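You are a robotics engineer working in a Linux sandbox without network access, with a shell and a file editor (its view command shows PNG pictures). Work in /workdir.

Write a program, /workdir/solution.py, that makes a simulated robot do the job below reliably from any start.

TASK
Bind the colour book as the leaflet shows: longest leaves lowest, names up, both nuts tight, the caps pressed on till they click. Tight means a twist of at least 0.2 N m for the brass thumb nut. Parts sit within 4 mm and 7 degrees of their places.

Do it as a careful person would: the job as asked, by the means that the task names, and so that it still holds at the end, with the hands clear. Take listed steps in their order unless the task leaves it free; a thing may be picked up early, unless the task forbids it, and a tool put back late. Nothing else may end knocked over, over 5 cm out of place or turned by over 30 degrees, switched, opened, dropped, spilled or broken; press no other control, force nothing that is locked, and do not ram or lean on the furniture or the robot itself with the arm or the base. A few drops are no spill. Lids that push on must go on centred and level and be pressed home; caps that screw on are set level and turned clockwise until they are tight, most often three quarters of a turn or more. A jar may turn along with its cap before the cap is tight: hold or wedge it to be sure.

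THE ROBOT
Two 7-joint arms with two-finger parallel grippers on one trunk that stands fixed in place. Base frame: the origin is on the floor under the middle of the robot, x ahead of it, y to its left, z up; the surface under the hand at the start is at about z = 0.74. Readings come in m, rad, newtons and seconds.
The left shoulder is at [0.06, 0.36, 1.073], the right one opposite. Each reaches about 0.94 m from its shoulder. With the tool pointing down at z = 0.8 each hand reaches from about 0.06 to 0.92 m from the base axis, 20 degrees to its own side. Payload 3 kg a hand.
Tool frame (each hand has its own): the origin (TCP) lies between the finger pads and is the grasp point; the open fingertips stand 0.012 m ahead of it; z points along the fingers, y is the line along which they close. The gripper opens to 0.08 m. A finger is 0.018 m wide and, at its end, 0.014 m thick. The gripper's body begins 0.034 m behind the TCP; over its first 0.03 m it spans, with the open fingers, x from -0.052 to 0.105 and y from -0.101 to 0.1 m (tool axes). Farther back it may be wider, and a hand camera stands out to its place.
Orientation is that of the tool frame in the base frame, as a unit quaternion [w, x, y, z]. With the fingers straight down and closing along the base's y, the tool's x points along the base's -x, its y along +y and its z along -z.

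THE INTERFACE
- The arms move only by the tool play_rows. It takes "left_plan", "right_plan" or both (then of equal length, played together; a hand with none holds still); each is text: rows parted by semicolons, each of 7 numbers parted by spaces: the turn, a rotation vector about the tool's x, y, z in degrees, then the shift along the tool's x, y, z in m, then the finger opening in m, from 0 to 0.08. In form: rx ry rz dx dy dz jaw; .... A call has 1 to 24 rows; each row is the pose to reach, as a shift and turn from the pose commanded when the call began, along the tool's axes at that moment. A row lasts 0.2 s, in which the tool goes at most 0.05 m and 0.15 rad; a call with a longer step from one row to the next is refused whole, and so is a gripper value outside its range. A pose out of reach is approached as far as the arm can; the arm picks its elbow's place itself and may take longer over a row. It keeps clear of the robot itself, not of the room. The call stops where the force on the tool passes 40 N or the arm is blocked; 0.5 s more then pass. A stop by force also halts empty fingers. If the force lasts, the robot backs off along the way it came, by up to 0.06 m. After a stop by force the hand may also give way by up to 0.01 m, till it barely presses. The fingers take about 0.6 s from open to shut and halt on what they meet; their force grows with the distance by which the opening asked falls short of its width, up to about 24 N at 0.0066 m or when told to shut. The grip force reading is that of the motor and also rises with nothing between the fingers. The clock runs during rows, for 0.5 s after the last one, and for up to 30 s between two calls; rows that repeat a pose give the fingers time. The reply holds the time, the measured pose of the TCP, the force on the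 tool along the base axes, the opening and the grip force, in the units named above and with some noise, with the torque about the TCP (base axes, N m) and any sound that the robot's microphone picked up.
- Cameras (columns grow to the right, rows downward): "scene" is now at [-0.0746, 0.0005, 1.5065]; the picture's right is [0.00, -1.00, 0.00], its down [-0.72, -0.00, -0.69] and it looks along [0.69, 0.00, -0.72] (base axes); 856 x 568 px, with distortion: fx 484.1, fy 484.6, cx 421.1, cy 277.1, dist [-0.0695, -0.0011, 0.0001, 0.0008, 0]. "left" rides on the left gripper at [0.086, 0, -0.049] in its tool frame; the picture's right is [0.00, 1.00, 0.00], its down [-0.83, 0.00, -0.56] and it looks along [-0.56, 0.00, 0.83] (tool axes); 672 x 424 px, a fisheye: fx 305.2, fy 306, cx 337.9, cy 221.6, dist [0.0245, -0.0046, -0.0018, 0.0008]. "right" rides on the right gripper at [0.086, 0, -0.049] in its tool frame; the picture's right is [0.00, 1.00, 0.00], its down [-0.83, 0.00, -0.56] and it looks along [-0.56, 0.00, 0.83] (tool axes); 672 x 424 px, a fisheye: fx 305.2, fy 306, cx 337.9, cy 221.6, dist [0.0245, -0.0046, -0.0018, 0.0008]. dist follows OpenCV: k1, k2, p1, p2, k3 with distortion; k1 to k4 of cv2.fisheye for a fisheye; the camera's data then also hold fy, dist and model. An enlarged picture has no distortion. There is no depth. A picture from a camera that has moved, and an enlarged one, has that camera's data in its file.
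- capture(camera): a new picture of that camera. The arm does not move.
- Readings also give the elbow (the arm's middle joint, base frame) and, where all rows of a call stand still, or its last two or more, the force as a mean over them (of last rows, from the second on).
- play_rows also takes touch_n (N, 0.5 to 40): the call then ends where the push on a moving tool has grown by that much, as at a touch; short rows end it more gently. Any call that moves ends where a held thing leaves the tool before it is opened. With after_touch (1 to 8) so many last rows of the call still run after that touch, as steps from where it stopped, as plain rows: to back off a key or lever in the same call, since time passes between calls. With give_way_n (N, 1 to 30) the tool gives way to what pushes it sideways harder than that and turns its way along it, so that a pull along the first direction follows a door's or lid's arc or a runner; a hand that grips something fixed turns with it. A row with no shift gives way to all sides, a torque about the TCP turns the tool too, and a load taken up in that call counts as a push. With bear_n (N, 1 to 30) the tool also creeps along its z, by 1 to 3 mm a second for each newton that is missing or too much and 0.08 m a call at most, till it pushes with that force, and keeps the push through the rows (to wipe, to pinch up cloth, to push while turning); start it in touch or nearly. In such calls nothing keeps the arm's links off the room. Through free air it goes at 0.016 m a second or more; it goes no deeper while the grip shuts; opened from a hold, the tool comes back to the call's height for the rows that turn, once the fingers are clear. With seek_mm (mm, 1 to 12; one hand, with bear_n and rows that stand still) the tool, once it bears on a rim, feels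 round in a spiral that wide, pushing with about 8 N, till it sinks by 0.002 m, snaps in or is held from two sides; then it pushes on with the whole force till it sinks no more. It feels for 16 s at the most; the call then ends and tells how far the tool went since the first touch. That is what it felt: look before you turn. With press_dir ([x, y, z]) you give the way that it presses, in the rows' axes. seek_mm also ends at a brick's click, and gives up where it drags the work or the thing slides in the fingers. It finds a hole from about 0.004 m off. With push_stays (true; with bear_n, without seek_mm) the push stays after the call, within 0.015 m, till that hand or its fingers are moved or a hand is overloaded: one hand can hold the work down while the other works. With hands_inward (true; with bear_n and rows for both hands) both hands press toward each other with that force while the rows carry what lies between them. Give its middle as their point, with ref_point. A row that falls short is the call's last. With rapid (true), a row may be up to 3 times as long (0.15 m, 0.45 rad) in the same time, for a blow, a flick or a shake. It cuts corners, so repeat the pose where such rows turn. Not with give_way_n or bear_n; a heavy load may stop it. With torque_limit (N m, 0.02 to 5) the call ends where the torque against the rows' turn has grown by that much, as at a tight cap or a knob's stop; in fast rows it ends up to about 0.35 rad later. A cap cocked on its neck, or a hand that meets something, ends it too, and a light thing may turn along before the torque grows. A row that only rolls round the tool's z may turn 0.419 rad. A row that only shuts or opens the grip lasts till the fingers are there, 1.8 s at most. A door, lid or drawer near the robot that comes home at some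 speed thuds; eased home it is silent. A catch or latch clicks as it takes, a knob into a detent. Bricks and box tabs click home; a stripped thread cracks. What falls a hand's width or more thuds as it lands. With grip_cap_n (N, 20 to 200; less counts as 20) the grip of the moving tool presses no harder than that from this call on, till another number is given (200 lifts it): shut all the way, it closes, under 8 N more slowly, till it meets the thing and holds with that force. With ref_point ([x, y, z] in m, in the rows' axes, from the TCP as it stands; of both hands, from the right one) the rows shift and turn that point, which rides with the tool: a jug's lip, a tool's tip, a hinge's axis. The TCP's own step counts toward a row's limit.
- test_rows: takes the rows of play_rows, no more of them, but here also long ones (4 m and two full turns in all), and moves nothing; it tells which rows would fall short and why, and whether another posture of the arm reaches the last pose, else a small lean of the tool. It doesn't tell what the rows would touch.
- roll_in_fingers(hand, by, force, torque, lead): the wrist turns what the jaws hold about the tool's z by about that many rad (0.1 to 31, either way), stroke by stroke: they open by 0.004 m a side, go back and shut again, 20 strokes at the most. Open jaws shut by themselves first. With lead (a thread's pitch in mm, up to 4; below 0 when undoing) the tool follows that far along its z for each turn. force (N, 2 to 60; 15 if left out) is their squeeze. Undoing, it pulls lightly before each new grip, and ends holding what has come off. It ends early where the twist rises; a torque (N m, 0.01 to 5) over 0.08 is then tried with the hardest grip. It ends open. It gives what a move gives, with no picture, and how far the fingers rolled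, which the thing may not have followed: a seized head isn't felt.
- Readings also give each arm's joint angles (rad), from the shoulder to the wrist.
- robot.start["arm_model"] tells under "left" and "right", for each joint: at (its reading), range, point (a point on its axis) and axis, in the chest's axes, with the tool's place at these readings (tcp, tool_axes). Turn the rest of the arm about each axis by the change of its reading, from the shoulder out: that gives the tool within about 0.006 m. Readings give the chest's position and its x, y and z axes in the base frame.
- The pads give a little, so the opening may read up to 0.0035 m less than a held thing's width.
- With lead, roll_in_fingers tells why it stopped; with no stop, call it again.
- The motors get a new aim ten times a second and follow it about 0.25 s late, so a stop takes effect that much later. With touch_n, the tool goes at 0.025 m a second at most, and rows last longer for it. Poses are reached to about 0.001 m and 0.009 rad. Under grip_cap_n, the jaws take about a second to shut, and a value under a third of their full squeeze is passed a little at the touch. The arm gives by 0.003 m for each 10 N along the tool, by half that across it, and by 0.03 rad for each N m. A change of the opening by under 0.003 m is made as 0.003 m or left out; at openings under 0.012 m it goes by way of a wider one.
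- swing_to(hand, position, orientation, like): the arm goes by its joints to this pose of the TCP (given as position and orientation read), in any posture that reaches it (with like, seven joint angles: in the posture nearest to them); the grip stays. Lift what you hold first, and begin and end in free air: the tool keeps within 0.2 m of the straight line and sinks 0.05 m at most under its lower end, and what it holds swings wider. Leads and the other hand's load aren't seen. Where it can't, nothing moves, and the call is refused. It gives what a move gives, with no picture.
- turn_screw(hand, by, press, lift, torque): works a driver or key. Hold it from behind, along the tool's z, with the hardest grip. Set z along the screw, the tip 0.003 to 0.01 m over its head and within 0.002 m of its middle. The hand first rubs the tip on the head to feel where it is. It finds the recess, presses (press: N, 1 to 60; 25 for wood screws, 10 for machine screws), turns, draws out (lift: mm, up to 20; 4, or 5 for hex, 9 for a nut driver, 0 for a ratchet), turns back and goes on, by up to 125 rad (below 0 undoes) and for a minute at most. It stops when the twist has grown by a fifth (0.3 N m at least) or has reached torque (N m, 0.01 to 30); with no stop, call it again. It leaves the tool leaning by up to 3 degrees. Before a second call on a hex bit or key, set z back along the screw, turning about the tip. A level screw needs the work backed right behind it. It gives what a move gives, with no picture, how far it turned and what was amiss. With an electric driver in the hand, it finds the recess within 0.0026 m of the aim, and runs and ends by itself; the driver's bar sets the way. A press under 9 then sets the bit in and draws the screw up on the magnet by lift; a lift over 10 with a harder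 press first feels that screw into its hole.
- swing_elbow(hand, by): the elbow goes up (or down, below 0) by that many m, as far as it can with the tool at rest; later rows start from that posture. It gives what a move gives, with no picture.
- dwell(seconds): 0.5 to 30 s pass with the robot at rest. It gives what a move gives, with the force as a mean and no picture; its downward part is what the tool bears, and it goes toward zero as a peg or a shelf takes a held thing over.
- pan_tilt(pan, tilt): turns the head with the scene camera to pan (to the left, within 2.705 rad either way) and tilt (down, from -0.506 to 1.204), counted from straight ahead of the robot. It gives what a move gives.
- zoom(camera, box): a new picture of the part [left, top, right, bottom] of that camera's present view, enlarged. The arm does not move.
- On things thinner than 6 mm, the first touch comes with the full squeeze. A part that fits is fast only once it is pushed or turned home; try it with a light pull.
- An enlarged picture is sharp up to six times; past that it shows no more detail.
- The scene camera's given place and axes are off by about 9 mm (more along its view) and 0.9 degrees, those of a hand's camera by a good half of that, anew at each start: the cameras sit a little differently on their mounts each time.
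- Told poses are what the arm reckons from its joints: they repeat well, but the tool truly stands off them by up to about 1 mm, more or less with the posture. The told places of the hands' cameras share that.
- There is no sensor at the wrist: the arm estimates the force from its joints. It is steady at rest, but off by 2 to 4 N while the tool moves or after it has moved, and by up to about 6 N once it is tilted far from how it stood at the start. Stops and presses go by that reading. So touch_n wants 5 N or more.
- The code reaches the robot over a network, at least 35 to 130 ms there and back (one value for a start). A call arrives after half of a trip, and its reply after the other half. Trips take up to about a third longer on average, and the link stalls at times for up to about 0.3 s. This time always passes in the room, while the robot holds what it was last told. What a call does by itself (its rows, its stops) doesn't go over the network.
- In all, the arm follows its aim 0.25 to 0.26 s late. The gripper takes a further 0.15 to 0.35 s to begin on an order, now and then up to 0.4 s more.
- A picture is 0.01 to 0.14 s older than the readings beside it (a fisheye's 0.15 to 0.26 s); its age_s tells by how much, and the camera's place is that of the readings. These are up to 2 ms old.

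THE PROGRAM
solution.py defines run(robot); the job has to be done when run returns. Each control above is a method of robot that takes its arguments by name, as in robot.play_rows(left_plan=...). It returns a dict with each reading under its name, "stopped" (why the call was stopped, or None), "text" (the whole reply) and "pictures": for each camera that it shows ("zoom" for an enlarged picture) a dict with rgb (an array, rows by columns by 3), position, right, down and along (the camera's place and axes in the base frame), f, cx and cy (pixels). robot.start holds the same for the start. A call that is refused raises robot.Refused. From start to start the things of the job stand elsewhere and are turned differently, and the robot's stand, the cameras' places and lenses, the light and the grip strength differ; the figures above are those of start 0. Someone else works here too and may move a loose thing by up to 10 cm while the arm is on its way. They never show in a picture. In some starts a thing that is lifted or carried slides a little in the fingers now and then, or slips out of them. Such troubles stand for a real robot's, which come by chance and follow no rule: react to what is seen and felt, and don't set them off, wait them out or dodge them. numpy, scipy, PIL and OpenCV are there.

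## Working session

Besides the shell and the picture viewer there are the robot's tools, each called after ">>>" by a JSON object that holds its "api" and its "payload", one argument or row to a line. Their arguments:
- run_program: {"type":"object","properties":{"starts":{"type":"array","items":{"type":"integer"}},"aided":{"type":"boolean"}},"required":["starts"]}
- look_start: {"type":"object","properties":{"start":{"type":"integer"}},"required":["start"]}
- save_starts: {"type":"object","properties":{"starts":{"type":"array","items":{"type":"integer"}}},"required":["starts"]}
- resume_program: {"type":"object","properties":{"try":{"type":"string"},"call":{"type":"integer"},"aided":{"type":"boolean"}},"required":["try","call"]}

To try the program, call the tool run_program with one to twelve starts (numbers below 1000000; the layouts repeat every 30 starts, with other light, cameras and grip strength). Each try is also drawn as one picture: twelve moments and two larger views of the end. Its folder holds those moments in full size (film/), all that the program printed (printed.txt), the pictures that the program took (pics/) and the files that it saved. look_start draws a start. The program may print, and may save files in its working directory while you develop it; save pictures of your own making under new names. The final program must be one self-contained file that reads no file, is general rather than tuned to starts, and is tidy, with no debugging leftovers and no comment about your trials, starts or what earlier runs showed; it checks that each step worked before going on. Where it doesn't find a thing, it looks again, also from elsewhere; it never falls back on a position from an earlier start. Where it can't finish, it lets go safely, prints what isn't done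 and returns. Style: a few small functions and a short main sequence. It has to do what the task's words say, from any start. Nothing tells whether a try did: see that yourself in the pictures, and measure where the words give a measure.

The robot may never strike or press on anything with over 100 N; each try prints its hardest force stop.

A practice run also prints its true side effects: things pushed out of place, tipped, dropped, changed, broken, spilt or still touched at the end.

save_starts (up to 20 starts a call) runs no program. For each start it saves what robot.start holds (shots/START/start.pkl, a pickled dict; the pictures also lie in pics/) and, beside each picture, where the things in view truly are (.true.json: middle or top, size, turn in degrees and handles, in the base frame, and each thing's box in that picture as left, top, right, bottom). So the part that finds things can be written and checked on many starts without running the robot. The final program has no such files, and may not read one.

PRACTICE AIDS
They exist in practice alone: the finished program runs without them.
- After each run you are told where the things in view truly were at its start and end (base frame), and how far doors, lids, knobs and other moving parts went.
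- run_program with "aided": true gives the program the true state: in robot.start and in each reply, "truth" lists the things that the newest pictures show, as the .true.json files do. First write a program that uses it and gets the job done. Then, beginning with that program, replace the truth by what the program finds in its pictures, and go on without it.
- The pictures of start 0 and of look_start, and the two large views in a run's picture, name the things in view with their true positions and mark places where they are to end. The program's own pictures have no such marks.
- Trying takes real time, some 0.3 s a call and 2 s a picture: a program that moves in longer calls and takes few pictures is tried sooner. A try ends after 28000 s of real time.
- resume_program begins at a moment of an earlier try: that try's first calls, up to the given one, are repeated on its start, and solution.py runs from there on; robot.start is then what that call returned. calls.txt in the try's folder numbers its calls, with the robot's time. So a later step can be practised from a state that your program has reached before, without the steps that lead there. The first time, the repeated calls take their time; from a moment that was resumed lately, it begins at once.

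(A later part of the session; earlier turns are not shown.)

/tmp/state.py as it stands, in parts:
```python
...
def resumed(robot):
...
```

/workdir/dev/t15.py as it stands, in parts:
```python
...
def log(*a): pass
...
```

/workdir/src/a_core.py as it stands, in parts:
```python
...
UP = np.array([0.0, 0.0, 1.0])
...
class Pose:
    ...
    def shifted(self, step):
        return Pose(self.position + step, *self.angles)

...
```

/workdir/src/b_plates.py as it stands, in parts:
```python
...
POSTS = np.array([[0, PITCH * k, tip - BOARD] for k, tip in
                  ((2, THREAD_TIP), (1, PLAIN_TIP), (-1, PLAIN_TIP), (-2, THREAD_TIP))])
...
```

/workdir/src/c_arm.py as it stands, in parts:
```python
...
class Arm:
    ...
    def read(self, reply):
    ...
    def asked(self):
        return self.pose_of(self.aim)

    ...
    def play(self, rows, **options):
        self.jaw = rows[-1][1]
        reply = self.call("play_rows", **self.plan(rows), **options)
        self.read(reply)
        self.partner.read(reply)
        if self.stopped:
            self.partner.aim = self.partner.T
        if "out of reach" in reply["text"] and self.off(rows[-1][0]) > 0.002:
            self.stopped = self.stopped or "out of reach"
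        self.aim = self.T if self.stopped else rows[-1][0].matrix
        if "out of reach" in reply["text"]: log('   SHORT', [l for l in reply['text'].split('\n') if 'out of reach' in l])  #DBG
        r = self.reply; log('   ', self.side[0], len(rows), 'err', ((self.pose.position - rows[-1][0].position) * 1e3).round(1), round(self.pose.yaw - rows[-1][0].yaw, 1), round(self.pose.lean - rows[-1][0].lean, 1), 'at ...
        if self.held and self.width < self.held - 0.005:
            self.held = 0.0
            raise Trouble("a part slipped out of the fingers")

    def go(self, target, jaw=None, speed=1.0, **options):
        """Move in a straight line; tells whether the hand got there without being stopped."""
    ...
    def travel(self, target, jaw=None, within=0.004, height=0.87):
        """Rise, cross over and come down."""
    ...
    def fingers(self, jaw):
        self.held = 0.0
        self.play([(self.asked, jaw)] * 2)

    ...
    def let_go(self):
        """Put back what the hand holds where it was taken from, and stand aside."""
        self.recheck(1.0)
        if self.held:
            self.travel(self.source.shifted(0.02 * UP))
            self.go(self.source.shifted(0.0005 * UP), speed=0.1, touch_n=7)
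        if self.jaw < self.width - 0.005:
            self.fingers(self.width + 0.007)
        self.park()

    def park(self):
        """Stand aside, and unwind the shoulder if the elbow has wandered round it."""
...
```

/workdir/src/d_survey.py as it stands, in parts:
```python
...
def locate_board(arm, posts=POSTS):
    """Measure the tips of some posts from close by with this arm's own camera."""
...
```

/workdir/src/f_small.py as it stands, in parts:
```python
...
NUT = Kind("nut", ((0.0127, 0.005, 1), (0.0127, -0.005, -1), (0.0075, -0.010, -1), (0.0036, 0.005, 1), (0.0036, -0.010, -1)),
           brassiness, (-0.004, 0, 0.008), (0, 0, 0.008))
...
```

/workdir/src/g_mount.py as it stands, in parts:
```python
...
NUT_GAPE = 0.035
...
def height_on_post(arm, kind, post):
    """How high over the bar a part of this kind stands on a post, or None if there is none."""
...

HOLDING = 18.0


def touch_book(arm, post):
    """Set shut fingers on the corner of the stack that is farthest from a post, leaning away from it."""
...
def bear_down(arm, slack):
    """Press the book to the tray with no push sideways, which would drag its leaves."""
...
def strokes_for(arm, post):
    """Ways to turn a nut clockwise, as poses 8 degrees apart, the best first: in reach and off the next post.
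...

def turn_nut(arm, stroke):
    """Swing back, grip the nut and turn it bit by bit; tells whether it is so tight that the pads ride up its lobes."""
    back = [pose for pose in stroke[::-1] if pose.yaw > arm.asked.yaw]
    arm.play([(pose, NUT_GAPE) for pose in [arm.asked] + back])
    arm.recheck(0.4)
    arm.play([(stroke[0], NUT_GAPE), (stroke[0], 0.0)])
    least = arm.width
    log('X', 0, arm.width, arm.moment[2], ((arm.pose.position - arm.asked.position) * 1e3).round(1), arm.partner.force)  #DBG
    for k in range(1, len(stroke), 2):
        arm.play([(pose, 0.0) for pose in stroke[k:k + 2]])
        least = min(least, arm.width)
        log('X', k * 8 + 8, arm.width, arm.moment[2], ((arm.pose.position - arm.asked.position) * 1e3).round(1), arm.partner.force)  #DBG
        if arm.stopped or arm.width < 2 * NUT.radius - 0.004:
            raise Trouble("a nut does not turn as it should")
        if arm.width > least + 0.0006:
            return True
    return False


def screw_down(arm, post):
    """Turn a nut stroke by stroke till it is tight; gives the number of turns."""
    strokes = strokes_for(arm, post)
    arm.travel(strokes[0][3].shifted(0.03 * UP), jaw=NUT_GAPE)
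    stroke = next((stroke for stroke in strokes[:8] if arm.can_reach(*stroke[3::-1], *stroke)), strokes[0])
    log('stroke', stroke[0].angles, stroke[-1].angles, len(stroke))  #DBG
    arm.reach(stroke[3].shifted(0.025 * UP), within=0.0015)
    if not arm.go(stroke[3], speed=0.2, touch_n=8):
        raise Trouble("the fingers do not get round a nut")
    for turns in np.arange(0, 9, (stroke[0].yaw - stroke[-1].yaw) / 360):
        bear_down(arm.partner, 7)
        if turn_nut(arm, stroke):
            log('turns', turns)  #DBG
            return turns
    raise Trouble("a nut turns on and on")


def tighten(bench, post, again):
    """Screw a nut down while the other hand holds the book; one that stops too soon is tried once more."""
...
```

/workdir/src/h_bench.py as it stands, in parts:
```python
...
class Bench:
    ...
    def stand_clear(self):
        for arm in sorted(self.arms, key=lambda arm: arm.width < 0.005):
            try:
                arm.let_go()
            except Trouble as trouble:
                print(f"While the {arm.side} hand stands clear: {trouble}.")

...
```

```bash
cd /workdir; grep -nE "TIGHTEN|stroke|turns|TROUBLE|fit_board|on post|MOUNT|PRESS|hold |sunk|in hand" runs/049_start2/log.txt | cut -c1-160; awk '/TIGHTEN right/{f++} f==1' runs/049_start2/log.txt | grep "^X" | cut -c1-70 | awk '{printf "%s%s", $0, (NR%2?"   |  ":"\n")}' | head -90
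```

```text
1:TIGHTEN right
6:fit_board [0.8319 0.0705 0.7612] -0.17 96 0.95
15:stroke [-102.1744  -45.        0.    ] [-150.1744  -45.        0.    ] 7
332:turns 4.533333333333333
343:fit_board [0.8344 0.0622 0.7614] -4.51 96 0.45
349:fit_board [0.8299 0.0554 0.7613] -5.32 96 0.94
353:   on post [-0.0106 -0.1702  4.0628]
354:TROUBLE a nut does not seem to be down on the bar
357:TIGHTEN right
362:fit_board [0.8296 0.0551 0.7614] -5.36 96 0.98
371:stroke [-99.3554 -35.       0.    ] [-147.3554  -35.        0.    ] 7
471:turns 1.333333333333333
482:fit_board [0.8348 0.0625 0.7619] 0.12 96 0.45
488:fit_board [0.8251 0.0397 0.7617] -11.22 96 0.97
492:   on post [-0.1332 -0.7297  1.8188]
493:MOUNT cap [ 0.     -0.024   0.0545] False
524:hold right cap [ 0.6504 -0.3134  0.7575] 3.2 [-123.   25.    0.] -11.221631363918874 [-0.007   0.      0.0118]
540:fit_board [0.825  0.039  0.7615] -11.02 96 0.99
541:   in hand [-1.8038  0.2733  0.    ]
545:   sunk [-0.1046 -0.3759  3.3454]
551:   on post [0.039  0.219  6.6428]
552:PRESS left
559:fit_board [0.8255 0.0388 0.7617] -11.92 96 0.8
579:MOUNT cap [0.     0.024  0.0545] False
580:hold right cap [ 0.6971 -0.3717  0.7481] 59.8 [-99.  42.   0.] None [-0.0015  0.      0.0111]
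608:hold left cap [ 0.7126 -0.0622  0.7575] 1.8 [-30.  25.   0.] -11.917061336314331 [-0.007   0.      0.0118]
627:fit_board [0.8264 0.0393 0.7615] -11.27 96 1.0
628:   in hand [-0.1763 -0.4528 -0.    ]
631:   sunk [-0.24    0.1584  3.8057]
637:   on post [0.0644 0.2819 4.7194]
638:PRESS left
643:fit_board [0.8259 0.039  0.7619] -11.89 96 0.79
X 0 0.0257 -0.2 [ 0.8 -0.7 -0.4] [ 0.  -1.9 17.5]   |  X 16 0.0257 0.01 [ 0.6 -1.  -0.5] [ 0.  -2.3 16.8]
X 32 0.0257 0.19 [ 0.4 -1.  -0.7] [-0.5 -2.3 17.3]   |  X 48 0.0254 0.06 [ 0.3 -1.  -0.8] [-0.3 -2.4 17.1]
X 0 0.0251 -0.15 [ 0.3 -0.1 -0.3] [-0.6 -2.2 17.6]   |  X 16 0.0246 -0.22 [ 0.3 -0.8 -0.3] [-0.7 -2.5 17.8]
X 32 0.0246 0.2 [ 0.4 -1.  -0.3] [-1.4 -2.1 18.3]   |  X 48 0.0246 0.03 [ 0.2 -1.2 -0.4] [-0.5 -2.7 17. ]
X 0 0.0246 -0.07 [ 0.1 -0.3 -0.5] [-0.7 -2.7 17. ]   |  X 16 0.0246 -0.08 [ 0.2 -1.  -0.5] [-0.7 -2.6 16.9]
X 32 0.0246 -0.14 [ 0.4 -1.3 -0.6] [-0.5 -3.  16.8]   |  X 48 0.0246 0.08 [ 0.3 -1.4 -0.6] [-0.4 -3.5 16.8]
X 0 0.0246 -0.12 [-0.7 -0.  -0.6] [-2.2 -2.1 17.4]   |  X 16 0.0246 0.0 [-0.1 -0.4 -0.4] [-2.8 -2.  17.6]
X 32 0.0246 0.05 [ 0.3 -1.5 -0.4] [-2.3 -2.6 17. ]   |  X 48 0.0246 -0.04 [ 0.3 -2.2 -0.5] [-2.4 -2.7 17.2]
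X 0 0.0248 -0.03 [-0.8 -0.   0.2] [-1.5 -2.1 17.2]   |  X 16 0.0246 -0.2 [ 0.2 -0.4  0.2] [-0.6 -3.5 16.5]
X 32 0.0246 0.03 [ 0.6 -1.7  0.1] [-1.5 -2.7 17. ]   |  X 48 0.0246 0.11 [ 1.  -2.6  0. ] [-1.6 -2.9 17.7]
X 0 0.0251 -0.13 [-0.9  0.4  0.1] [-1.1 -2.5 16.9]   |  X 16 0.0246 0.04 [ 0.1 -0.6  0.1] [-1.4 -2.7 17.3]
X 32 0.0246 -0.05 [ 0.4 -1.9 -0.1] [-1.  -2.7 17. ]   |  X 48 0.0246 0.1 [ 1.  -2.9 -0.2] [-1.4 -2.5 17. ]
X 0 0.0248 -0.16 [-0.6  0.9 -0.4] [-0.1 -3.  16.7]   |  X 16 0.0246 -0.09 [ 0.6 -0.4 -0.5] [-0.1 -3.3 16.8]
X 32 0.0246 0.0 [ 0.6 -2.3 -0.5] [-0.1 -3.4 16.4]   |  X 48 0.0246 0.65 [ 0.8 -3.9 -0.6] [-0.5 -2.4 16.9]
X 0 0.0246 -0.21 [-0.6  0.7 -0.2] [ 0.2 -2.5 15.3]   |  X 16 0.0246 -0.32 [ 0.1 -0.7  0. ] [ 0.7 -1.8 15. ]
X 32 0.0246 0.07 [ 0.9 -2.8 -0.1] [-0.2 -2.6 15.4]   |  X 48 0.0246 0.61 [ 1.3 -3.7  0.6] [-1.2 -1.9 16.4]
X 0 0.0248 -0.03 [-1.5  1.1 -0.1] [ 1.  -1.7 16. ]   |  X 16 0.0248 -0.14 [ 0.4 -0.5 -0.1] [ 1.  -2.2 15.6]
X 32 0.0248 0.08 [ 1.1 -2.4 -0.1] [ 0.4 -2.  16.1]   |  X 48 0.0246 0.61 [ 0.9 -5.   1. ] [ 0.5 -2.5 16.3]
X 0 0.0246 -0.11 [-1.4  0.4  0.1] [ 0.7 -4.  16. ]   |  X 16 0.0246 -0.13 [ 0.4 -0.9 -0.1] [ 0.1 -4.1 16.1]
X 32 0.0246 -0.03 [ 1.  -3.2 -0.2] [-0.1 -3.5 16.3]   |  X 48 0.0246 0.76 [ 0.6 -5.8  0.6] [-0.5 -4.3 16.1]
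X 0 0.0251 -0.18 [-0.8  1.2 -0.9] [ 0.5 -2.4 14.8]   |  X 16 0.0251 0.0 [ 0.9 -0.8 -0.9] [ 0.3 -2.9 15. ]
X 32 0.0251 0.19 [ 1.8 -3.8 -0.8] [ 2.1 -3.6 13.5]   |  X 48 0.0246 0.62 [ 2.1 -5.8  0.8] [ 1.8 -3.  14. ]
X 0 0.0248 -0.15 [-1.3  1.1 -0.5] [ 2.1 -1.8 13.6]   |  X 16 0.0248 -0.2 [ 1.  -0.4 -0.4] [ 2.5 -2.  13.2]
X 32 0.0248 0.13 [ 1.7 -3.7 -0.5] [ 0.9 -1.6 14.2]   |  X 48 0.0246 0.88 [ 1.7 -6.6  1.2] [ 1.7 -1.9 13.8]
X 0 0.0251 -0.3 [-1.8  0.9 -1.1] [ 2.3 -1.2 12.9]   |  X 16 0.0251 0.04 [ 0.2 -0.8 -0.9] [ 1.6 -1.7 13.1]
X 32 0.0248 0.49 [ 1.2 -3.4 -0.1] [ 1.7 -1.4 13.6]   |  X 48 0.0246 0.66 [ 2.  -5.2  2.2] [ 0.6  0.2 15.2]
X 0 0.0262 -0.19 [-1.5  0.4 -1.1] [ 0.5 -0.4 15. ]   |  X 16 0.0262 -0.08 [ 0.3 -1.3 -1. ] [ 0.4 -0.4 15. ]
X 32 0.0262 0.19 [ 1.6 -4.  -0.7] [-0.4 -0.3 15.8]   |  X 48 0.0248 0.72 [ 1.  -6.3 -0.1] [ 0.5  0.1 15.2]
X 0 0.0259 -0.16 [-1.1  1.  -0.1] [ 0.3  0.2 15.1]   |  X 16 0.0259 0.02 [ 1.1 -0.7  0. ] [ 0.4 -0.1 15.3]
X 32 0.0257 0.04 [ 2.1 -3.1  0.1] [-0.4  0.1 15.3]   |  X 48 0.0246 0.75 [ 1.1 -6.2  1.2] [-0.1  0.7 15.8]
X 0 0.0259 -0.06 [-1.1  0.8  0.2] [ 0.4  1.  15. ]   |  X 16 0.0259 -0.04 [ 0.8 -0.7  0.3] [-0.1  1.3 15.6]
X 32 0.0259 -0.01 [ 1.9 -3.5  0.2] [ 0.6  0.4 14.8]   |  X 48 0.0246 0.62 [ 1.4 -6.5  2.1] [ 0.6  0.7 15.7]
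X 0 0.0262 -0.17 [-1.2  1.6 -1. ] [ 1.1  0.8 15.2]   |  X 16 0.0262 -0.04 [ 0.7 -0.8 -0.9] [ 0.6  1.4 15.4]
X 32 0.0257 0.19 [ 1.5 -4.   0.1] [ 0.2  1.2 16. ]   |  X 48 0.0246 0.66 [ 1.7 -5.9  0.6] [ 0.8 -0.5 15.9]
X 0 0.0259 -0.11 [-1.   1.5  0.3] [ 1.  -1.  13.9]   |  X 16 0.0259 -0.06 [ 0.6 -1.3  0.3] [ 0.6 -0.8 13.8]
X 32 0.0259 0.19 [ 2.4 -3.7  0.4] [ 0.3 -0.7 14.6]   |  X 48 0.0246 0.67 [ 1.9 -6.4  1.8] [ 0.4 -0.7 14.4]
X 0 0.0259 -0.11 [-1.6  1.5  0. ] [ 1.6 -0.9 12.9]   |  X 16 0.0259 -0.29 [ 0.8 -0.7 -0.2] [ 1.  -0.4 13.2]
X 32 0.0254 0.22 [ 1.8 -4.   0.5] [ 0.8 -0.4 13.2]   |  X 48 0.0246 0.45 [ 2.1 -6.8  1.9] [ 1.  -1.7 12.7]
X 0 0.0257 -0.11 [-0.9  1.1  0.9] [ 2.2 -2.5 11.8]   |  X 16 0.0257 -0.05 [ 1.  -1.4  0.9] [ 1.6 -2.  12.1]
X 32 0.0257 -0.02 [ 2.2 -4.6  0.9] [ 1.2 -2.2 11.9]   |  X 48 0.0246 0.5 [ 2.1 -6.9  3.1] [ 2.1 -2.6 11.8]
X 0 0.0257 -0.11 [-1.3  1.5  0.7] [ 1.2 -1.8 17.3]   |  X 16 0.0259 0.03 [ 1.2 -0.8  0.7] [ 0.2 -1.7 17.8]
X 32 0.0257 0.2 [ 2.3 -4.6  1.3] [ 0.3 -1.7 17.7]   |  X 48 0.0246 0.85 [ 2.8 -7.4  2.9] [-1.  -1.6 19.9]
X 0 0.0259 -0.21 [-1.3  0.2 -0.1] [ 0.  -0.9 18.4]   |  X 16 0.0259 -0.18 [ 1.3 -1.7 -0.3] [-0.3 -0.7 18.4]
X 32 0.0262 0.34 [ 2.1 -4.9  1. ] [-1.6  0.  19.6]   |  X 48 0.0246 0.41 [ 2.9 -7.3  1.4] [-3.6  2.8 20.6]
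X 0 0.0262 -0.11 [-0.6 -0.   0.7] [-1.8  0.5 18.3]   |  X 16 0.0262 -0.12 [ 1.7 -2.2  0.7] [-2.3  0.  18.7]
X 32 0.0262 0.02 [ 3.  -4.9  0.7] [-1.5 -1.  17.6]   |  X 48 0.0257 0.37 [ 2.8 -8.5  2.2] [-2.  -1.2 19.3]
X 0 0.0262 -0.15 [-0.7  0.5 -0.5] [-0.9 -1.4 20.5]   |  X 16 0.0262 -0.05 [ 1.9 -1.8 -0.7] [-1.1 -0.8 20.6]
X 32 0.0262 0.37 [ 2.5 -5.3  1.1] [-2.1 -1.3 22. ]   |  X 48 0.0246 0.61 [ 2.9 -7.8  0.9] [-1.  -2.  20.6]
X 0 0.0259 0.02 [-0.3  0.7 -0.8] [-1.2  0.9 21. ]   |  X 16 0.0259 0.01 [ 1.7 -2.  -0.7] [-1.9  0.1 21.5]
X 32 0.0259 0.25 [ 2.7 -5.3  0.2] [-1.7 -0.3 21.5]   |  X 48 0.0246 0.46 [ 2.7 -8.1  2.1] [-2.   0.1 22.7]
X 0 0.0259 -0.16 [-0.8  0.5 -0.6] [-1.6  1.  21.1]   |  X 16 0.0259 0.13 [ 1.5 -2.  -0.7] [-1.8  0.3 20.4]
X 32 0.0262 0.37 [ 2.2 -5.   0.7] [-1.7  0.3 20.9]   |  X 48 0.0246 0.41 [ 2.7 -7.1  1.2] [-2.8  0.  21.3]
X 0 0.0259 -0.23 [-0.6  0.1 -0.3] [-2.3  0.3 20.2]   |  X 16 0.0259 -0.12 [ 1.5 -2.2 -0.1] [-2.9  0.3 20.4]
X 32 0.0259 0.47 [ 2.5 -5.3  0.1] [-2.1 -0.7 19.9]   |  X 48 0.0254 0.36 [ 2.8 -8.3  2. ] [-1.7 -2.9 19. ]
X 0 0.0259 -0.21 [-0.9 -0.1 -1.3] [-1.3  0.3 18.3]   |  X 16 0.0259 -0.12 [ 1.3 -2.6 -1.4] [-1.7 -0.9 19. ]
X 32 0.0262 0.45 [ 2.  -5.8  0.1] [-2.2 -1.1 17.9]   |  X 48 0.0246 0.69 [ 2.2 -8.2  0.8] [-2.3  0.  18.6]
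X 0 0.0262 -0.12 [-0.3 -0.5 -0.9] [-2.5  0.2 18.9]   |  X 16 0.0262 -0.03 [ 1.4 -3.  -0.9] [-3.3 -0.8 19.5]
X 32 0.0262 0.22 [ 2.7 -5.4  0.6] [-3.   0.1 19.1]   |  X 48 0.0257 0.48 [ 3.2 -8.2  1.8] [-1.7 -1.7 18.3]
X 0 0.0259 -0.1 [-0.5 -0.2 -0.2] [-2.7  0.6 18.2]   |  X 16 0.0259 -0.12 [ 1.4 -2.5 -0.2] [-3.3  0.  18.6]
X 32 0.0262 0.28 [ 2.3 -5.8  0.4] [-3.9 -0.9 18.9]   |  X 48 0.0246 0.4 [ 2.6 -8.1  1.1] [-3.  -0.5 18.8]
X 0 0.0259 -0.33 [-0.7 -0.2 -0.8] [-2.   1.4 18.2]   |  X 16 0.0259 0.06 [ 1.1 -3.  -0.5] [-2.3  0.4 18.2]
X 32 0.0259 0.2 [ 2.6 -5.7  0.5] [-2.1  1.4 18.5]   |  X 48 0.0251 0.27 [ 3.2 -8.4  2.1] [-2.9 -0.5 20.3]
X 0 0.0259 -0.12 [-0.7 -0.5 -0.6] [-3.4  0.8 18.7]   |  X 16 0.0259 -0.12 [ 1.2 -2.7 -0.1] [-4.   1.4 19. ]
X 32 0.0259 0.21 [ 2.4 -5.3  1.5] [-4.4  1.2 19.8]   |  X 48 0.0251 0.18 [ 3.7 -7.5  2.6] [-2.3 -1.7 18.3]
X 0 0.0259 0.05 [-0.4 -0.  -0.1] [-2.2  1.4 16.6]   |  X 16 0.0259 -0.09 [ 1.6 -2.7 -0.2] [-2.9  1.3 17.2]
X 32 0.0259 0.22 [ 2.4 -5.7  0.5] [-2.7  1.1 17.2]   |  X 48 0.0262 0.64 [ 2.5 -8.1  4.2] [-2.5 -0.1 18.6]
X 0 0.0251 -0.23 [-0.9  1.8  0.2] [ 0.  -0.3 19. ]   |  X 16 0.0248 -0.04 [ 1.2 -1.4  0.4] [-0.9 -1.3 19.8]
X 32 0.0246 0.3 [ 2.6 -6.2  1.8] [ 0.8 -1.9 19.1]   |  X 48 0.0246 0.45 [ 3.5 -9.4  4.1] [ 0.3 -0.9 20. ]
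X 0 0.0248 -0.16 [-1.1  1.2 -0.1] [ 0.6 -0.8 19.8]   |  X 16 0.0246 0.14 [ 1.4 -2.5 -0.2] [ 0.3 -0.4 19.8]
X 32 0.0254 0.04 [ 2.9 -6.7  1.2] [-1.5 -3.  19. ]   |  
```

View /workdir/runs/049_start2/film.png

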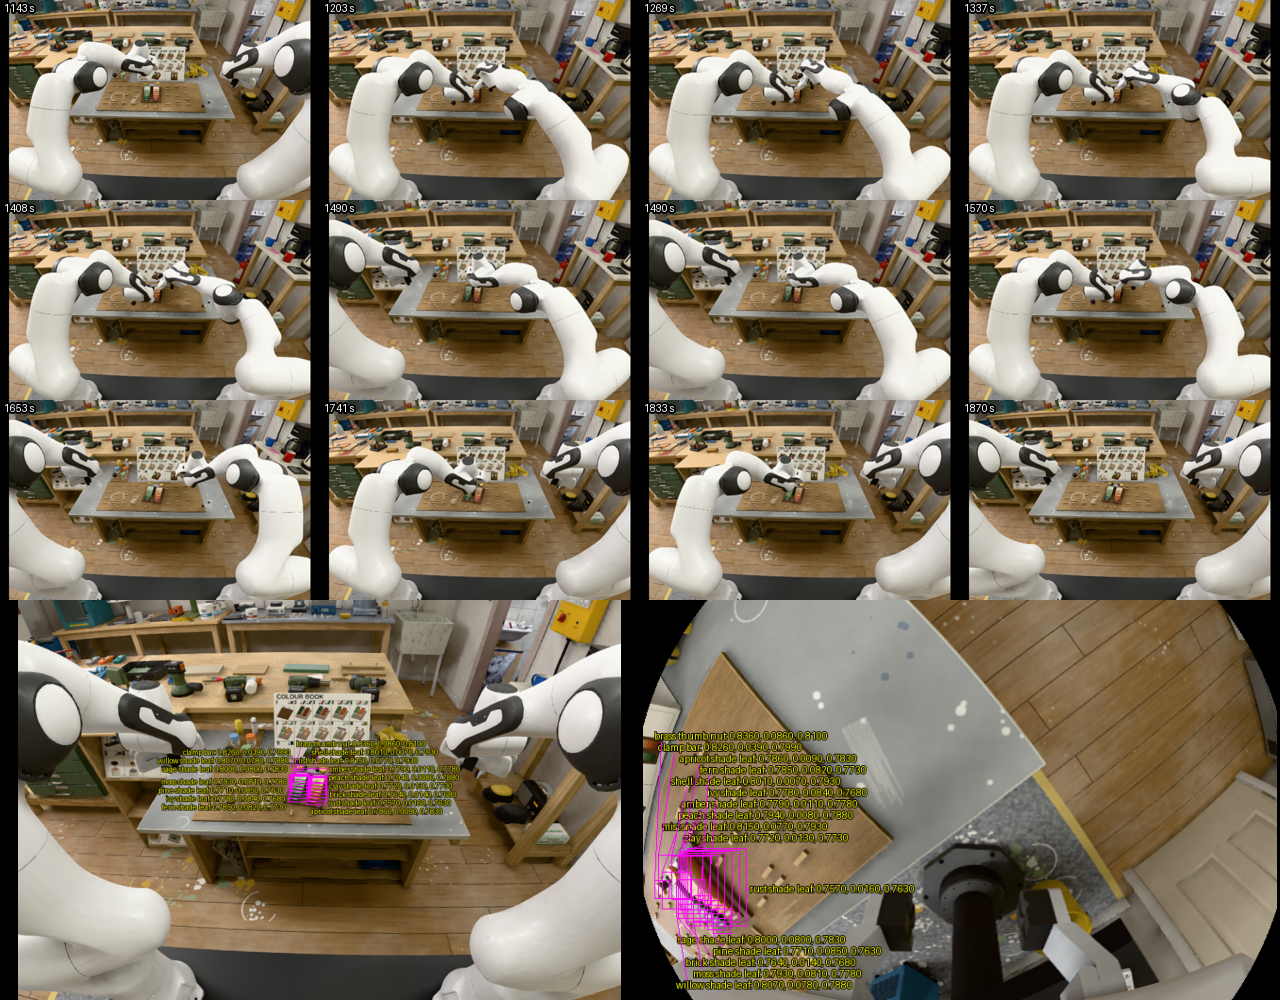

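```bash
cd /workdir; awk '/TIGHTEN right/{f++} f==1' runs/049_start2/log.txt | grep -E "^    r " | tail -n +8 | awk '{k=int((NR-1)/5)} k==1||k==4||k==8||k==12||k==20||k==30' | cut -c1-170; echo; awk '/TIGHTEN right/{f++} f==2' runs/049_start2/log.txt | grep -E "^    r " | tail -n +8 | awk '{k=int((NR-1)/5)} k==1||k==4||k==8||k==10' | cut -c1-170
```

```text
    r 7 err [-0.8  0.3  0. ] -0.2 0.0 at [0.8298 0.0172 0.8221] -102 -45 -0.0 f [-1.1 -2.9 -0.8] w 0.0354 j [ 0.5  1.3 -0.3  0.8  1.2  0.9 -1.6] 1186.6   {'the right fore
    r 2 err [ 0.3 -0.1 -0.3] 0.3 -0.1 at [0.8309 0.0168 0.8218] -102 -45 -0.1 f [-2.3 -2.7  0.4] w 0.0251 j [ 0.5  1.3 -0.3  0.8  1.2  0.9 -1.6] 1188.0   
    r 2 err [ 0.3 -0.8 -0.3] 0.3 -0.2 at [0.8294 0.0167 0.8218] -118 -45 -0.0 f [ 1.3 -3.2 -1.1] w 0.0246 j [ 0.6  1.2 -0.3  1.   1.4  0.6 -1.6] 1189.1   
    r 2 err [ 0.4 -1.  -0.3] -0.1 -0.2 at [0.8282 0.0174 0.8218] -134 -45 0.1 f [ 4.4 -5.1 -0.4] w 0.0246 j [ 0.7  1.2 -0.3  1.1  1.4  0.4 -1.3] 1190.3   
    r 2 err [ 0.2 -1.2 -0.4] 0.0 -0.0 at [0.8271 0.0185 0.8217] -150 -45 -0.0 f [-2.3 -4.8 -1. ] w 0.0246 j [ 0.8  1.2 -0.5  1.1  1.3  0.2 -0.9] 1191.3   
    r 7 err [-0.6 -0.5  0.2] 0.2 -0.1 at [0.83   0.0164 0.8223] -102 -45 -0.1 f [-3.1 -1.8  0.6] w 0.0346 j [ 0.5  1.3 -0.2  0.8  1.2  0.9 -1.6] 1208.8   
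    r 2 err [-0.8 -0.   0.2] 0.0 -0.0 at [0.8298 0.0169 0.8223] -102 -45 -0.2 f [-2.  -2.6  0.1] w 0.0248 j [ 0.5  1.3 -0.2  0.8  1.2  0.9 -1.6] 1210.2   
    r 2 err [ 0.2 -0.4  0.2] -0.1 -0.1 at [0.8293 0.0171 0.8223] -118 -45 -0.0 f [-2.7 -1.9  1.2] w 0.0246 j [ 0.6  1.2 -0.3  1.   1.3  0.6 -1.5] 1211.3   
    r 2 err [ 0.6 -1.7  0.1] 0.0 -0.3 at [0.8284 0.0167 0.8222] -134 -45 -0.1 f [ 2.4 -3.1 -1.1] w 0.0246 j [ 0.7  1.2 -0.3  1.1  1.4  0.4 -1.3] 1212.3   
    r 2 err [ 1.  -2.6  0. ] -0.0 -0.3 at [0.8279 0.0171 0.8221] -150 -45 -0.1 f [ 2.1 -4.1  0.3] w 0.0246 j [ 0.8  1.2 -0.5  1.1  1.4  0.2 -1. ] 1213.4   
    r 7 err [-0.3 -0.9 -0.2] -0.0 -0.3 at [0.8303 0.016  0.8219] -102 -45 0.1 f [-1.6 -1.7 -1.2] w 0.0346 j [ 0.4  1.3 -0.2  0.8  1.1  0.9 -1.6] 1238.8   
    r 2 err [-1.5  1.1 -0.1] 0.1 -0.4 at [0.8291 0.018  0.822 ] -102 -45 -0.0 f [-3.4 -1.6  0.3] w 0.0248 j [ 0.4  1.3 -0.2  0.8  1.1  0.9 -1.6] 1240.3   
    r 2 err [ 0.4 -0.5 -0.1] -0.0 -0.2 at [0.8295 0.017  0.822 ] -118 -45 0.0 f [-1.9  0.  -0.6] w 0.0248 j [ 0.5  1.2 -0.2  1.   1.2  0.6 -1.5] 1241.3   
    r 2 err [ 1.1 -2.4 -0.1] 0.0 -0.2 at [0.8289 0.016  0.822 ] -134 -45 0.1 f [ 1.8 -6.7 -4.1] w 0.0248 j [ 0.6  1.2 -0.2  1.1  1.3  0.4 -1.3] 1242.3   
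    r 2 err [ 0.9 -5.   1. ] 0.6 -0.1 at [0.8278 0.0147 0.8231] -150 -45 0.1 f [ -0.2 -11.1  -0.6] w 0.0246 j [ 0.8  1.2 -0.5  1.1  1.4  0.2 -1. ] 1243.7   
    r 7 err [-0.1 -0.2 -0.1] 0.3 0.1 at [0.8305 0.0167 0.822 ] -102 -45 -0.2 f [-2.6 -3.  -1.9] w 0.0346 j [ 0.5  1.3 -0.3  0.8  1.2  0.9 -1.6] 1269.3   
    r 2 err [-1.8  0.9 -1.1] -0.4 -0.1 at [0.8288 0.0178 0.821 ] -103 -45 -0.3 f [-7.6 -1.1  1.2] w 0.0251 j [ 0.5  1.3 -0.2  0.8  1.2  0.9 -1.6] 1270.7   
    r 2 err [ 0.2 -0.8 -0.9] -0.3 -0.1 at [0.8293 0.0167 0.8212] -118 -45 -0.3 f [-0.5 -3.7 -0.3] w 0.0251 j [ 0.6  1.2 -0.3  1.   1.3  0.6 -1.5] 1271.8   
    r 2 err [ 1.2 -3.4 -0.1] 0.7 -0.5 at [0.829 0.015 0.822] -134 -45 -0.3 f [ 1.3 -8.3 -1.6] w 0.0248 j [ 0.7  1.2 -0.3  1.1  1.4  0.4 -1.4] 1272.8   
    r 2 err [ 2.  -5.2  2.2] 0.6 -0.2 at [0.8289 0.0145 0.8243] -150 -45 0.2 f [  2.1 -14.4   1.9] w 0.0246 j [ 0.4  1.1  0.1  1.2  0.2 -0.  -0.3] 1275.4   
    r 7 err [-1.  -0.8  1. ] -0.0 -0.1 at [0.8296 0.0161 0.8231] -102 -45 0.1 f [-0.5 -0.2 -2. ] w 0.0346 j [-0.1  1.5  1.   0.9 -0.3  0.7 -1.2] 1335.4   
    r 2 err [-1.3  1.5  0.7] 0.0 0.0 at [0.8293 0.0184 0.8228] -102 -45 -0.1 f [-5.8 -1.9  2.3] w 0.0257 j [-0.1  1.5  1.   0.9 -0.3  0.7 -1.2] 1337.0   
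    r 2 err [ 1.2 -0.8  0.7] -0.1 -0.3 at [0.8303 0.0167 0.8228] -118 -45 0.1 f [4.2 0.4 1.6] w 0.0259 j [-0.1  1.4  0.8  1.1 -0.3  0.3 -0.8] 1338.0   
    r 2 err [ 2.3 -4.6  1.3] 0.1 -0.3 at [0.8301 0.0138 0.8234] -134 -45 -0.4 f [ 3.3 -7.3  0. ] w 0.0257 j [ 0.1  1.3  0.6  1.2 -0.3  0.1 -0.4] 1339.0   
    r 2 err [ 2.8 -7.4  2.9] 0.5 -0.3 at [0.8297 0.0123 0.825 ] -150 -45 -0.2 f [  1.3 -13.6   0. ] w 0.0246 j [ 0.3  1.2  0.2  1.2 -0.2 -0.  -0. ] 1340.3   
    r 7 err [-0.9 -0.5 -0.5] 0.1 -0.1 at [0.8297 0.0164 0.8216] -102 -45 0.0 f [-2.2 -1.3 -0.5] w 0.0346 j [-0.1  1.5  1.1  0.9 -0.5  0.7 -1.1] 1416.2   
    r 2 err [-0.7 -0.2 -0.8] 0.1 -0.1 at [0.8299 0.0167 0.8213] -102 -45 0.0 f [-5.1 -2.  -1. ] w 0.0259 j [-0.1  1.5  1.1  0.9 -0.5  0.7 -1.1] 1417.7   
    r 2 err [ 1.1 -3.  -0.5] -0.2 -0.1 at [0.8302 0.0145 0.8216] -118 -45 -0.1 f [ 2.5 -3.4 -1. ] w 0.0259 j [-0.1  1.4  0.9  1.1 -0.5  0.4 -0.7] 1418.7   
    r 2 err [ 2.6 -5.7  0.5] 0.2 -0.4 at [0.8304 0.0127 0.8226] -134 -45 0.1 f [ 2.2 -9.1 -0.2] w 0.0259 j [ 0.   1.3  0.6  1.2 -0.5  0.1 -0.3] 1419.7   
    r 2 err [ 3.2 -8.4  2.1] -0.3 -0.3 at [0.8301 0.0113 0.8242] -150 -45 0.0 f [  1.9 -12.6   2.8] w 0.0251 j [ 0.3  1.2  0.2  1.2 -0.4 -0.   0.2] 1420.7   

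    r 7 err [-0.9  0.2 -1. ] 0.3 -0.1 at [0.8235 0.003  0.8213] -99 -35 -0.3 f [-2.7 -1.1 -0.7] w 0.0354 j [ 0.1  1.3  0.5  0.8  0.1  0.8 -1.3] 1535.3   
    r 2 err [-0.2  0.3  0.3] 0.0 0.2 at [0.8242 0.0031 0.8226] -99 -35 0.2 f [-3.2 -3.3  1.8] w 0.0262 j [ 0.1  1.3  0.5  0.8  0.1  0.8 -1.3] 1536.7   
    r 2 err [0.7 0.  0.2] -0.1 -0.1 at [0.8238 0.0032 0.8225] -115 -35 0.2 f [ 0.  -0.5  2.2] w 0.0262 j [ 0.1  1.2  0.4  1.1  0.1  0.5 -1. ] 1537.8   
    r 2 err [ 1.  -1.1  0.5] -0.4 -0.1 at [0.8231 0.0028 0.8228] -132 -35 0.0 f [ 2.7 -0.8  0. ] w 0.0262 j [ 0.3  1.1  0.3  1.2  0.2  0.3 -0.7] 1538.8   
    r 2 err [ 1.5 -2.   0.5] 0.0 -0.2 at [0.8227 0.0029 0.8228] -147 -35 -0.0 f [ 1.8 -3.1 -0.8] w 0.0262 j [ 0.4  1.1  0.   1.2  0.2  0.2 -0.3] 1539.8   
    r 7 err [-0.6  0.  -0.6] -0.1 -0.0 at [0.8238 0.0028 0.8217] -99 -35 0.1 f [-2.  -0.2  0.5] w 0.0348 j [ 0.1  1.3  0.6  0.8  0.   0.8 -1.2] 1559.2   
    r 2 err [-1.1  0.4 -0. ] -0.2 0.1 at [0.8233 0.0032 0.8223] -100 -35 -0.0 f [-5.4  0.3  0.1] w 0.0254 j [ 0.1  1.3  0.6  0.8  0.   0.8 -1.2] 1560.8   
    r 2 err [ 0.4 -0.4 -0. ] -0.1 0.0 at [0.8235 0.0028 0.8223] -115 -35 0.0 f [-1.9  0.1  0.8] w 0.0251 j [ 0.1  1.2  0.5  1.1  0.   0.5 -1. ] 1561.9   
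    r 2 err [ 1.2 -1.9  0.2] 0.1 0.1 at [0.8233 0.002  0.8225] -131 -35 0.1 f [ 3.9 -0.6  1.6] w 0.0246 j [ 0.2  1.1  0.3  1.2  0.1  0.3 -0.6] 1562.9   
    r 2 err [ 2.  -3.2  0.2] -0.4 -0.0 at [0.8232 0.0017 0.8225] -148 -35 0.1 f [ 6.3 -1.5  1. ] w 0.0246 j [ 0.4  1.1  0.1  1.2  0.1  0.2 -0.3] 1563.9   
    r 7 err [-0.9  0.2 -0.3] 0.2 -0.0 at [0.8235 0.003  0.822 ] -99 -35 0.4 f [-1.3  0.  -0.6] w 0.0346 j [ 0.1  1.3  0.6  0.8 -0.1  0.8 -1.2] 1589.7   
    r 2 err [-1.1  1.1 -0.4] 0.1 0.1 at [0.8233 0.0039 0.8219] -99 -35 -0.5 f [-2.7  0.2  0.5] w 0.0246 j [ 0.1  1.3  0.6  0.8 -0.1  0.8 -1.2] 1591.1   
    r 2 err [ 0.8 -0.5 -0.6] -0.2 -0.1 at [0.8239 0.0027 0.8217] -116 -35 -0.3 f [-0.2 -2.8 -1. ] w 0.0246 j [ 0.1  1.2  0.6  1.1 -0.1  0.5 -0.9] 1592.3   
    r 2 err [ 1.8 -3.2 -0.4] 0.1 -0.3 at [0.8239 0.0007 0.8219] -131 -35 -0.3 f [ 0.8 -5.6  0.2] w 0.0246 j [ 0.2  1.1  0.4  1.2 -0.   0.3 -0.6] 1593.3   
    r 2 err [ 2.1 -5.7  2. ] 0.4 -0.1 at [ 0.8233 -0.0008  0.8243] -147 -35 -0.3 f [ -3.5 -12.7   1.8] w 0.0246 j [ 0.3  1.1  0.1  1.2  0.   0.2 -0.2] 1594.3   
    r 7 err [ 0.6 -0.5  0.6] 0.0 -0.0 at [0.825  0.0023 0.8229] -99 -35 -0.1 f [-1.9 -1.3 -0.6] w 0.0354 j [ 0.1  1.4  0.7  0.8 -0.1  0.8 -1.2] 1606.7   
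    r 2 err [-1.5  1.6 -0.8] 0.1 -0.0 at [0.8229 0.0044 0.8215] -99 -35 -0.2 f [-3.6  1.2  1. ] w 0.0243 j [ 0.1  1.4  0.7  0.8 -0.1  0.8 -1.2] 1608.1   
    r 2 err [ 1.4 -0.5 -0.8] -0.1 -0.3 at [0.8245 0.0027 0.8215] -115 -35 -0.1 f [ 1.3 -1.8  0.6] w 0.0243 j [ 0.1  1.2  0.6  1.1 -0.1  0.5 -0.9] 1609.1   
    r 2 err [ 1.1 -3.5 -0. ] 0.9 0.0 at [0.8232 0.0004 0.8223] -130 -35 -0.3 f [-2.4 -8.6  0.1] w 0.0262 j [ 0.1  1.2  0.4  1.2 -0.1  0.3 -0.6] 1610.2   
    r 2 err [ 0.3 -4.3 -0. ] 2.1 -0.2 at [ 0.8224 -0.0004  0.8223] -129 -35 -0.6 f [-2.2 -3.1 -1.3] w 0.0346 j [ 0.1  1.2  0.4  1.2 -0.1  0.3 -0.6] 1612.2   
```

```bash
cd /workdir; python3 - <<'P'
s=open('src/g_mount.py').read()
s=s.replace("def turn_nut(arm, stroke):","def turn_nut(arm, stroke, jaw):")
s=s.replace("arm.play([(stroke[0], NUT_GAPE), (stroke[0], 0.0)])","arm.play([(stroke[0], NUT_GAPE), (stroke[0], jaw)])")
s=s.replace("arm.play([(pose, 0.0) for pose in stroke[k:k + 2]])","arm.play([(pose, jaw) for pose in stroke[k:k + 2]])")
s=s.replace('''    for turns in np.arange(0, 9, (stroke[0].yaw - stroke[-1].yaw) / 360):
        bear_down(arm.partner, 7)
        if turn_nut(arm, stroke):
            log('turns', turns)  #DBG
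            return turns
''','''    stiff = False
    for turns in np.arange(0, 9, (stroke[0].yaw - stroke[-1].yaw) / 360):
        bear_down(arm.partner, 7)
        gripped, stiff = stiff, turn_nut(arm, stroke, 0.0 if stiff else NUT_SPANNER)
        if gripped and stiff:
            log('turns', turns)  #DBG
            return turns
''')
s=s.replace("HOLDING = 18.0\n","HOLDING = 18.0\nNUT_SPANNER = 0.0253\n")
open('src/g_mount.py','w').write(s)
P
cat > dev/m22.py <<'P'


def run(robot):
    bench = resumed(robot)
    try:
        tighten(bench, POSTS[3], False)
    except Trouble as t:
        print('FAILED', t)
    bench.stand_clear()
P
cat > tools/xs.sh <<'E'
#!/bin/bash
# xs.sh RUN : one line per stroke
awk '/^X 0 /{printf "\n"} /^X [0-9]+ 0\.0/{gsub(/[][]/," "); printf "%s:%d/%.1f(%.1f,%.1f) ",$2,$3*1e4+.5,$4,$5,$6} /^(TIGHTEN|stroke|turns|TROUBLE|fit_board|   on post)/{printf "\n%s",$0} END{print ""}' /workdir/runs/$1/log.txt
E
chmod +x tools/xs.sh; tools/res.sh 015_start2 dev/m22.py
python3 - <<'P'
import cv2,glob
f=sorted(glob.glob('/workdir/runs/049_start2/film/*')); print(f)
P
```

```text
['/workdir/runs/049_start2/film/00_1143s.png', '/workdir/runs/049_start2/film/01_1203s.png', '/workdir/runs/049_start2/film/02_1269s.png', '/workdir/runs/049_start2/film/03_1337s.png', '/workdir/runs/049_start2/film/04_1408s.png', '/workdir/runs/049_start2/film/05_1490s.png', '/workdir/runs/049_start2/film/06_1490s.png', '/workdir/runs/049_start2/film/07_1570s.png', '/workdir/runs/049_start2/film/08_1653s.png', '/workdir/runs/049_start2/film/09_1741s.png', '/workdir/runs/049_start2/film/10_1833s.png', '/workdir/runs/049_start2/film/11_1870s.png']
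```

>>> {"api": "resume_program", "payload": {
  "try": "047_start2",
  "call": 702
}}

```text
start 2: the program ran to its end; ended at 1197 s after 26 calls; force stops 0; side effects: book nut1 is still touched; picture: runs/050_start2/film.png
truly, at the start (base frame, m): clay shade leaf middle [0.846, 0.422, 0.759], turned -90.0 degrees; sage shade leaf middle [0.703, 0.422, 0.759], turned -90.0 degrees; pine shade leaf middle [0.831, 0.348, 0.759], turned -90.0 degrees; mist shade leaf middle [0.688, 0.348, 0.759], turned -90.0 degrees; peach shade leaf middle [0.869, 0.274, 0.759], turned -90.0 degrees; brick shade leaf middle [0.726, 0.274, 0.759], turned -90.0 degrees; moss shade leaf middle [0.854, 0.2, 0.759], turned -90.0 degrees; amber shade leaf middle [0.711, 0.2, 0.759], turned -90.0 degrees; willow shade leaf middle [0.868, -0.06, 0.759], turned -90.0 degrees; ivy shade leaf middle [0.725, -0.06, 0.759], turned -90.0 degrees; rust shade leaf middle [0.831, -0.134, 0.759], turned -90.0 degrees; shell shade leaf middle [0.688, -0.134, 0.759], turned -90.0 degrees; fern shade leaf middle [0.846, -0.208, 0.759], turned -90.0 degrees; apricot shade leaf middle [0.703, -0.208, 0.759], turned -90.0 degrees; clamp bar middle [0.638, 0.07, 0.76], turned -90.0 degrees; brass thumb nut middle [0.86, -0.339, 0.751], turned 54.0 degrees
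truly, at the end (base frame, m): clay shade leaf middle [0.78, -0.089, 0.779], turned -113.0 degrees; sage shade leaf middle [0.82, -0.029, 0.789], turned -112.0 degrees; pine shade leaf middle [0.793, -0.017, 0.769], turned -112.0 degrees; mist shade leaf middle [0.834, -0.035, 0.799], turned -112.0 degrees; peach shade leaf middle [0.8, -0.097, 0.794], turned -113.0 degrees; brick shade leaf middle [0.772, -0.087, 0.774], turned -113.0 degrees; moss shade leaf middle [0.813, -0.027, 0.784], turned -112.0 degrees; amber shade leaf middle [0.786, -0.092, 0.784], turned -113.0 degrees; willow shade leaf middle [0.827, -0.032, 0.794], turned -112.0 degrees; ivy shade leaf middle [0.799, -0.021, 0.774], turned -112.0 degrees; rust shade leaf middle [0.766, -0.083, 0.769], turned -113.0 degrees; shell shade leaf middle [0.807, -0.101, 0.799], turned -113.0 degrees; fern shade leaf middle [0.806, -0.024, 0.779], turned -112.0 degrees; apricot shade leaf middle [0.793, -0.095, 0.789], turned -113.0 degrees; clamp bar middle [0.838, -0.075, 0.805], turned -113.0 degrees; brass thumb nut middle [0.856, -0.03, 0.816], turned 179.0 degrees
FAILED a nut does not turn as it should
```

```bash
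cd /workdir; tail -n +14 runs/050_start2/log.txt | cut -c1-260
```

```text
    r 17 err [-0.3  0.4  0.2] 0.1 -0.1 at [0.8281 0.0183 0.8523] -126 -45 0.0 f [-3.2 -2.6 -0.7] w 0.0351 j [ 0.4  1.1  0.1  1.1  0.9  0.3 -1.3] 1173.4   
stroke [-102.1779  -45.        0.    ] [-150.1779  -45.        0.    ] 7
    r 4 err [-0.2 -0.   0.2] 0.0 -0.1 at [0.8282 0.0179 0.8473] -126 -45 0.1 f [-3.8 -2.6 -0.7] w 0.0351 j [ 0.4  1.1  0.1  1.1  0.9  0.3 -1.3] 1175.0   
    r 6 err [-0.4  0.4  0.2] 0.0 -0.1 at [0.828  0.0183 0.8223] -126 -45 0.1 f [-1.6  0.  -0.6] w 0.0351 j [ 0.4  1.2  0.1  1.1  0.9  0.3 -1.3] 1177.0 {'touch_n': 8}  
    r 4 err [-0.1 -0.3  0.9] -0.0 0.1 at [0.8305 0.0167 0.823 ] -102 -45 0.1 f [-1.8 -1.  -1.6] w 0.0351 j [ 0.3  1.3  0.1  0.8  0.8  0.8 -1.5] 1178.5   
    r 2 err [ 0.6 -1.   0.5] -0.4 0.2 at [0.8312 0.016  0.8226] -103 -45 -0.1 f [-1.8 -5.   1.6] w 0.0257 j [ 0.3  1.3  0.1  0.8  0.8  0.8 -1.5] 1180.8   
X 0 0.0257 -0.16 [ 0.6 -1.   0.5] [-0.8 -0.6 17.6]
    r 2 err [ 0.6 -1.   0.6] -0.1 0.1 at [0.8297 0.0165 0.8227] -118 -45 0.0 f [ 4.1 -4.4  0.2] w 0.0254 j [ 0.3  1.2  0.1  1.   0.9  0.5 -1.4] 1181.8   
X 16 0.0254 0.04 [ 0.6 -1.   0.6] [-0.8 -0.5 17.8]
    r 2 err [ 0.9 -1.2  0.6] 0.0 -0.0 at [0.8287 0.0173 0.8227] -134 -45 0.0 f [ 4.2 -5.8 -1.3] w 0.0254 j [ 0.4  1.1  0.1  1.1  0.9  0.2 -1.2] 1182.8   
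X 32 0.0254 0.11 [ 0.9 -1.2  0.6] [-1.  -0.6 17.7]
    r 2 err [ 1.7 -2.5  0.5] 16.0 -0.0 at [0.8286 0.0172 0.8226] -134 -45 0.0 f [ 0.2 -4.7 -1.5] w 0.0254 j [ 0.4  1.1  0.1  1.1  0.9  0.2 -1.2] 1183.9  stopped in row 1 (right hand): the held thing left the tool; the comma 
X 48 0.0254 0.14 [0. 0. 0.] [-1.1 -1.6  1.3]
    r 6 err [ 0.7  0.4 -0.4] -0.0 0.1 at [0.8293 0.0176 0.9296] -134 -45 0.1 f [-1.7 -3.3 -6.3] w 0.0254 j [ 0.4  0.9  0.   1.3  0.8  0.3 -1. ] 1186.2   
    r 18 err [0.2 0.7 0.8] -0.2 0.1 at [ 0.6202 -0.4593  0.9808] -40 10 -0.2 f [ 0.4 -0.7 -1.4] w 0.0254 j [ 0.   0.1 -0.2  2.2 -0.1  0.7 -2.5] 1190.4   {'heard': 'thud'}
    l 7 err [-0.1  0.9  0. ] 0.0 0.0 at [0.6959 0.1245 0.93  ] 144 -16 -0.6 f [-1.1 -2.  -1. ] w 0.0 j [ 0.4  0.4 -0.   1.9  0.1  0.5 -0.4] 1192.5   
    l 18 err [ 0.   0.2 -0.1] -0.1 -0.1 at [0.62   0.4602 0.9799] 40 10 0.1 f [-2.3 -2.1 -0.4] w 0.0 j [-0.2  0.1  0.   2.2 -0.1  0.7 -2.5] 1196.7   
```

```bash
cd /workdir; python3 - <<'P'
s=open('src/c_arm.py').read()
s=s.replace('''        if self.jaw < self.width - 0.005:
            self.fingers(self.width + 0.007)
''','''        if 0.003 < self.width and self.jaw < 0.07 and self.pose.position[2] < 0.85:
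            self.fingers(self.width + 0.007)
''')
s=s.replace("'w', self.width, 'j'","'w', self.width, r[self.side + '_gripper_force'], 'j'")
open('src/c_arm.py','w').write(s)
P
cat > dev/m23.py <<'P'


def run(robot):
    bench = resumed(robot)
    arm, post = bench.right, POSTS[3]
    for mode in (0, 1):
        locate_board(arm, POSTS[1:3])
        touch_book(arm.partner, post)
        bear_down(arm.partner, 2.5)
        stroke = strokes_for(arm, post)[0]
        log('stroke', stroke[0].angles, stroke[-1].angles, len(stroke))
        arm.travel(stroke[3].shifted(0.025 * UP), jaw=NUT_GAPE, within=0.0015)
        arm.go(stroke[3], speed=0.2, touch_n=8)
        for n in range((24, 8)[mode]):
            bear_down(arm.partner, 7)
            back = [pose for pose in stroke[::-1] if pose.yaw > arm.asked.yaw]
            rows = [(pose, NUT_GAPE) for pose in [arm.asked] + back] + [(stroke[0], NUT_GAPE), (stroke[0], NUT_SPANNER)]
            if mode == 0:
                arm.play(rows + [(pose, NUT_SPANNER) for pose in stroke[1:]])
                log('X', 0, arm.width, arm.moment[2], ((arm.pose.position - arm.asked.position) * 1e3).round(1))
            else:
                arm.play(rows)
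                log('X', 0, arm.width, arm.moment[2], ((arm.pose.position - arm.asked.position) * 1e3).round(1))
                for k in range(1, len(stroke), 2):
                    arm.play([(pose, NUT_SPANNER) for pose in stroke[k:k + 2]])
                    log('X', k * 8 + 8, arm.width, arm.moment[2], ((arm.pose.position - arm.asked.position) * 1e3).round(1))
        arm.fingers(NUT_GAPE); arm.park(); arm.partner.let_go()
        locate_board(arm, POSTS[1:3])
        height_on_post(arm, NUT, post)
    bench.stand_clear()
P
tools/res.sh 015_start2 dev/m23.py
```

```text
(no output)
```

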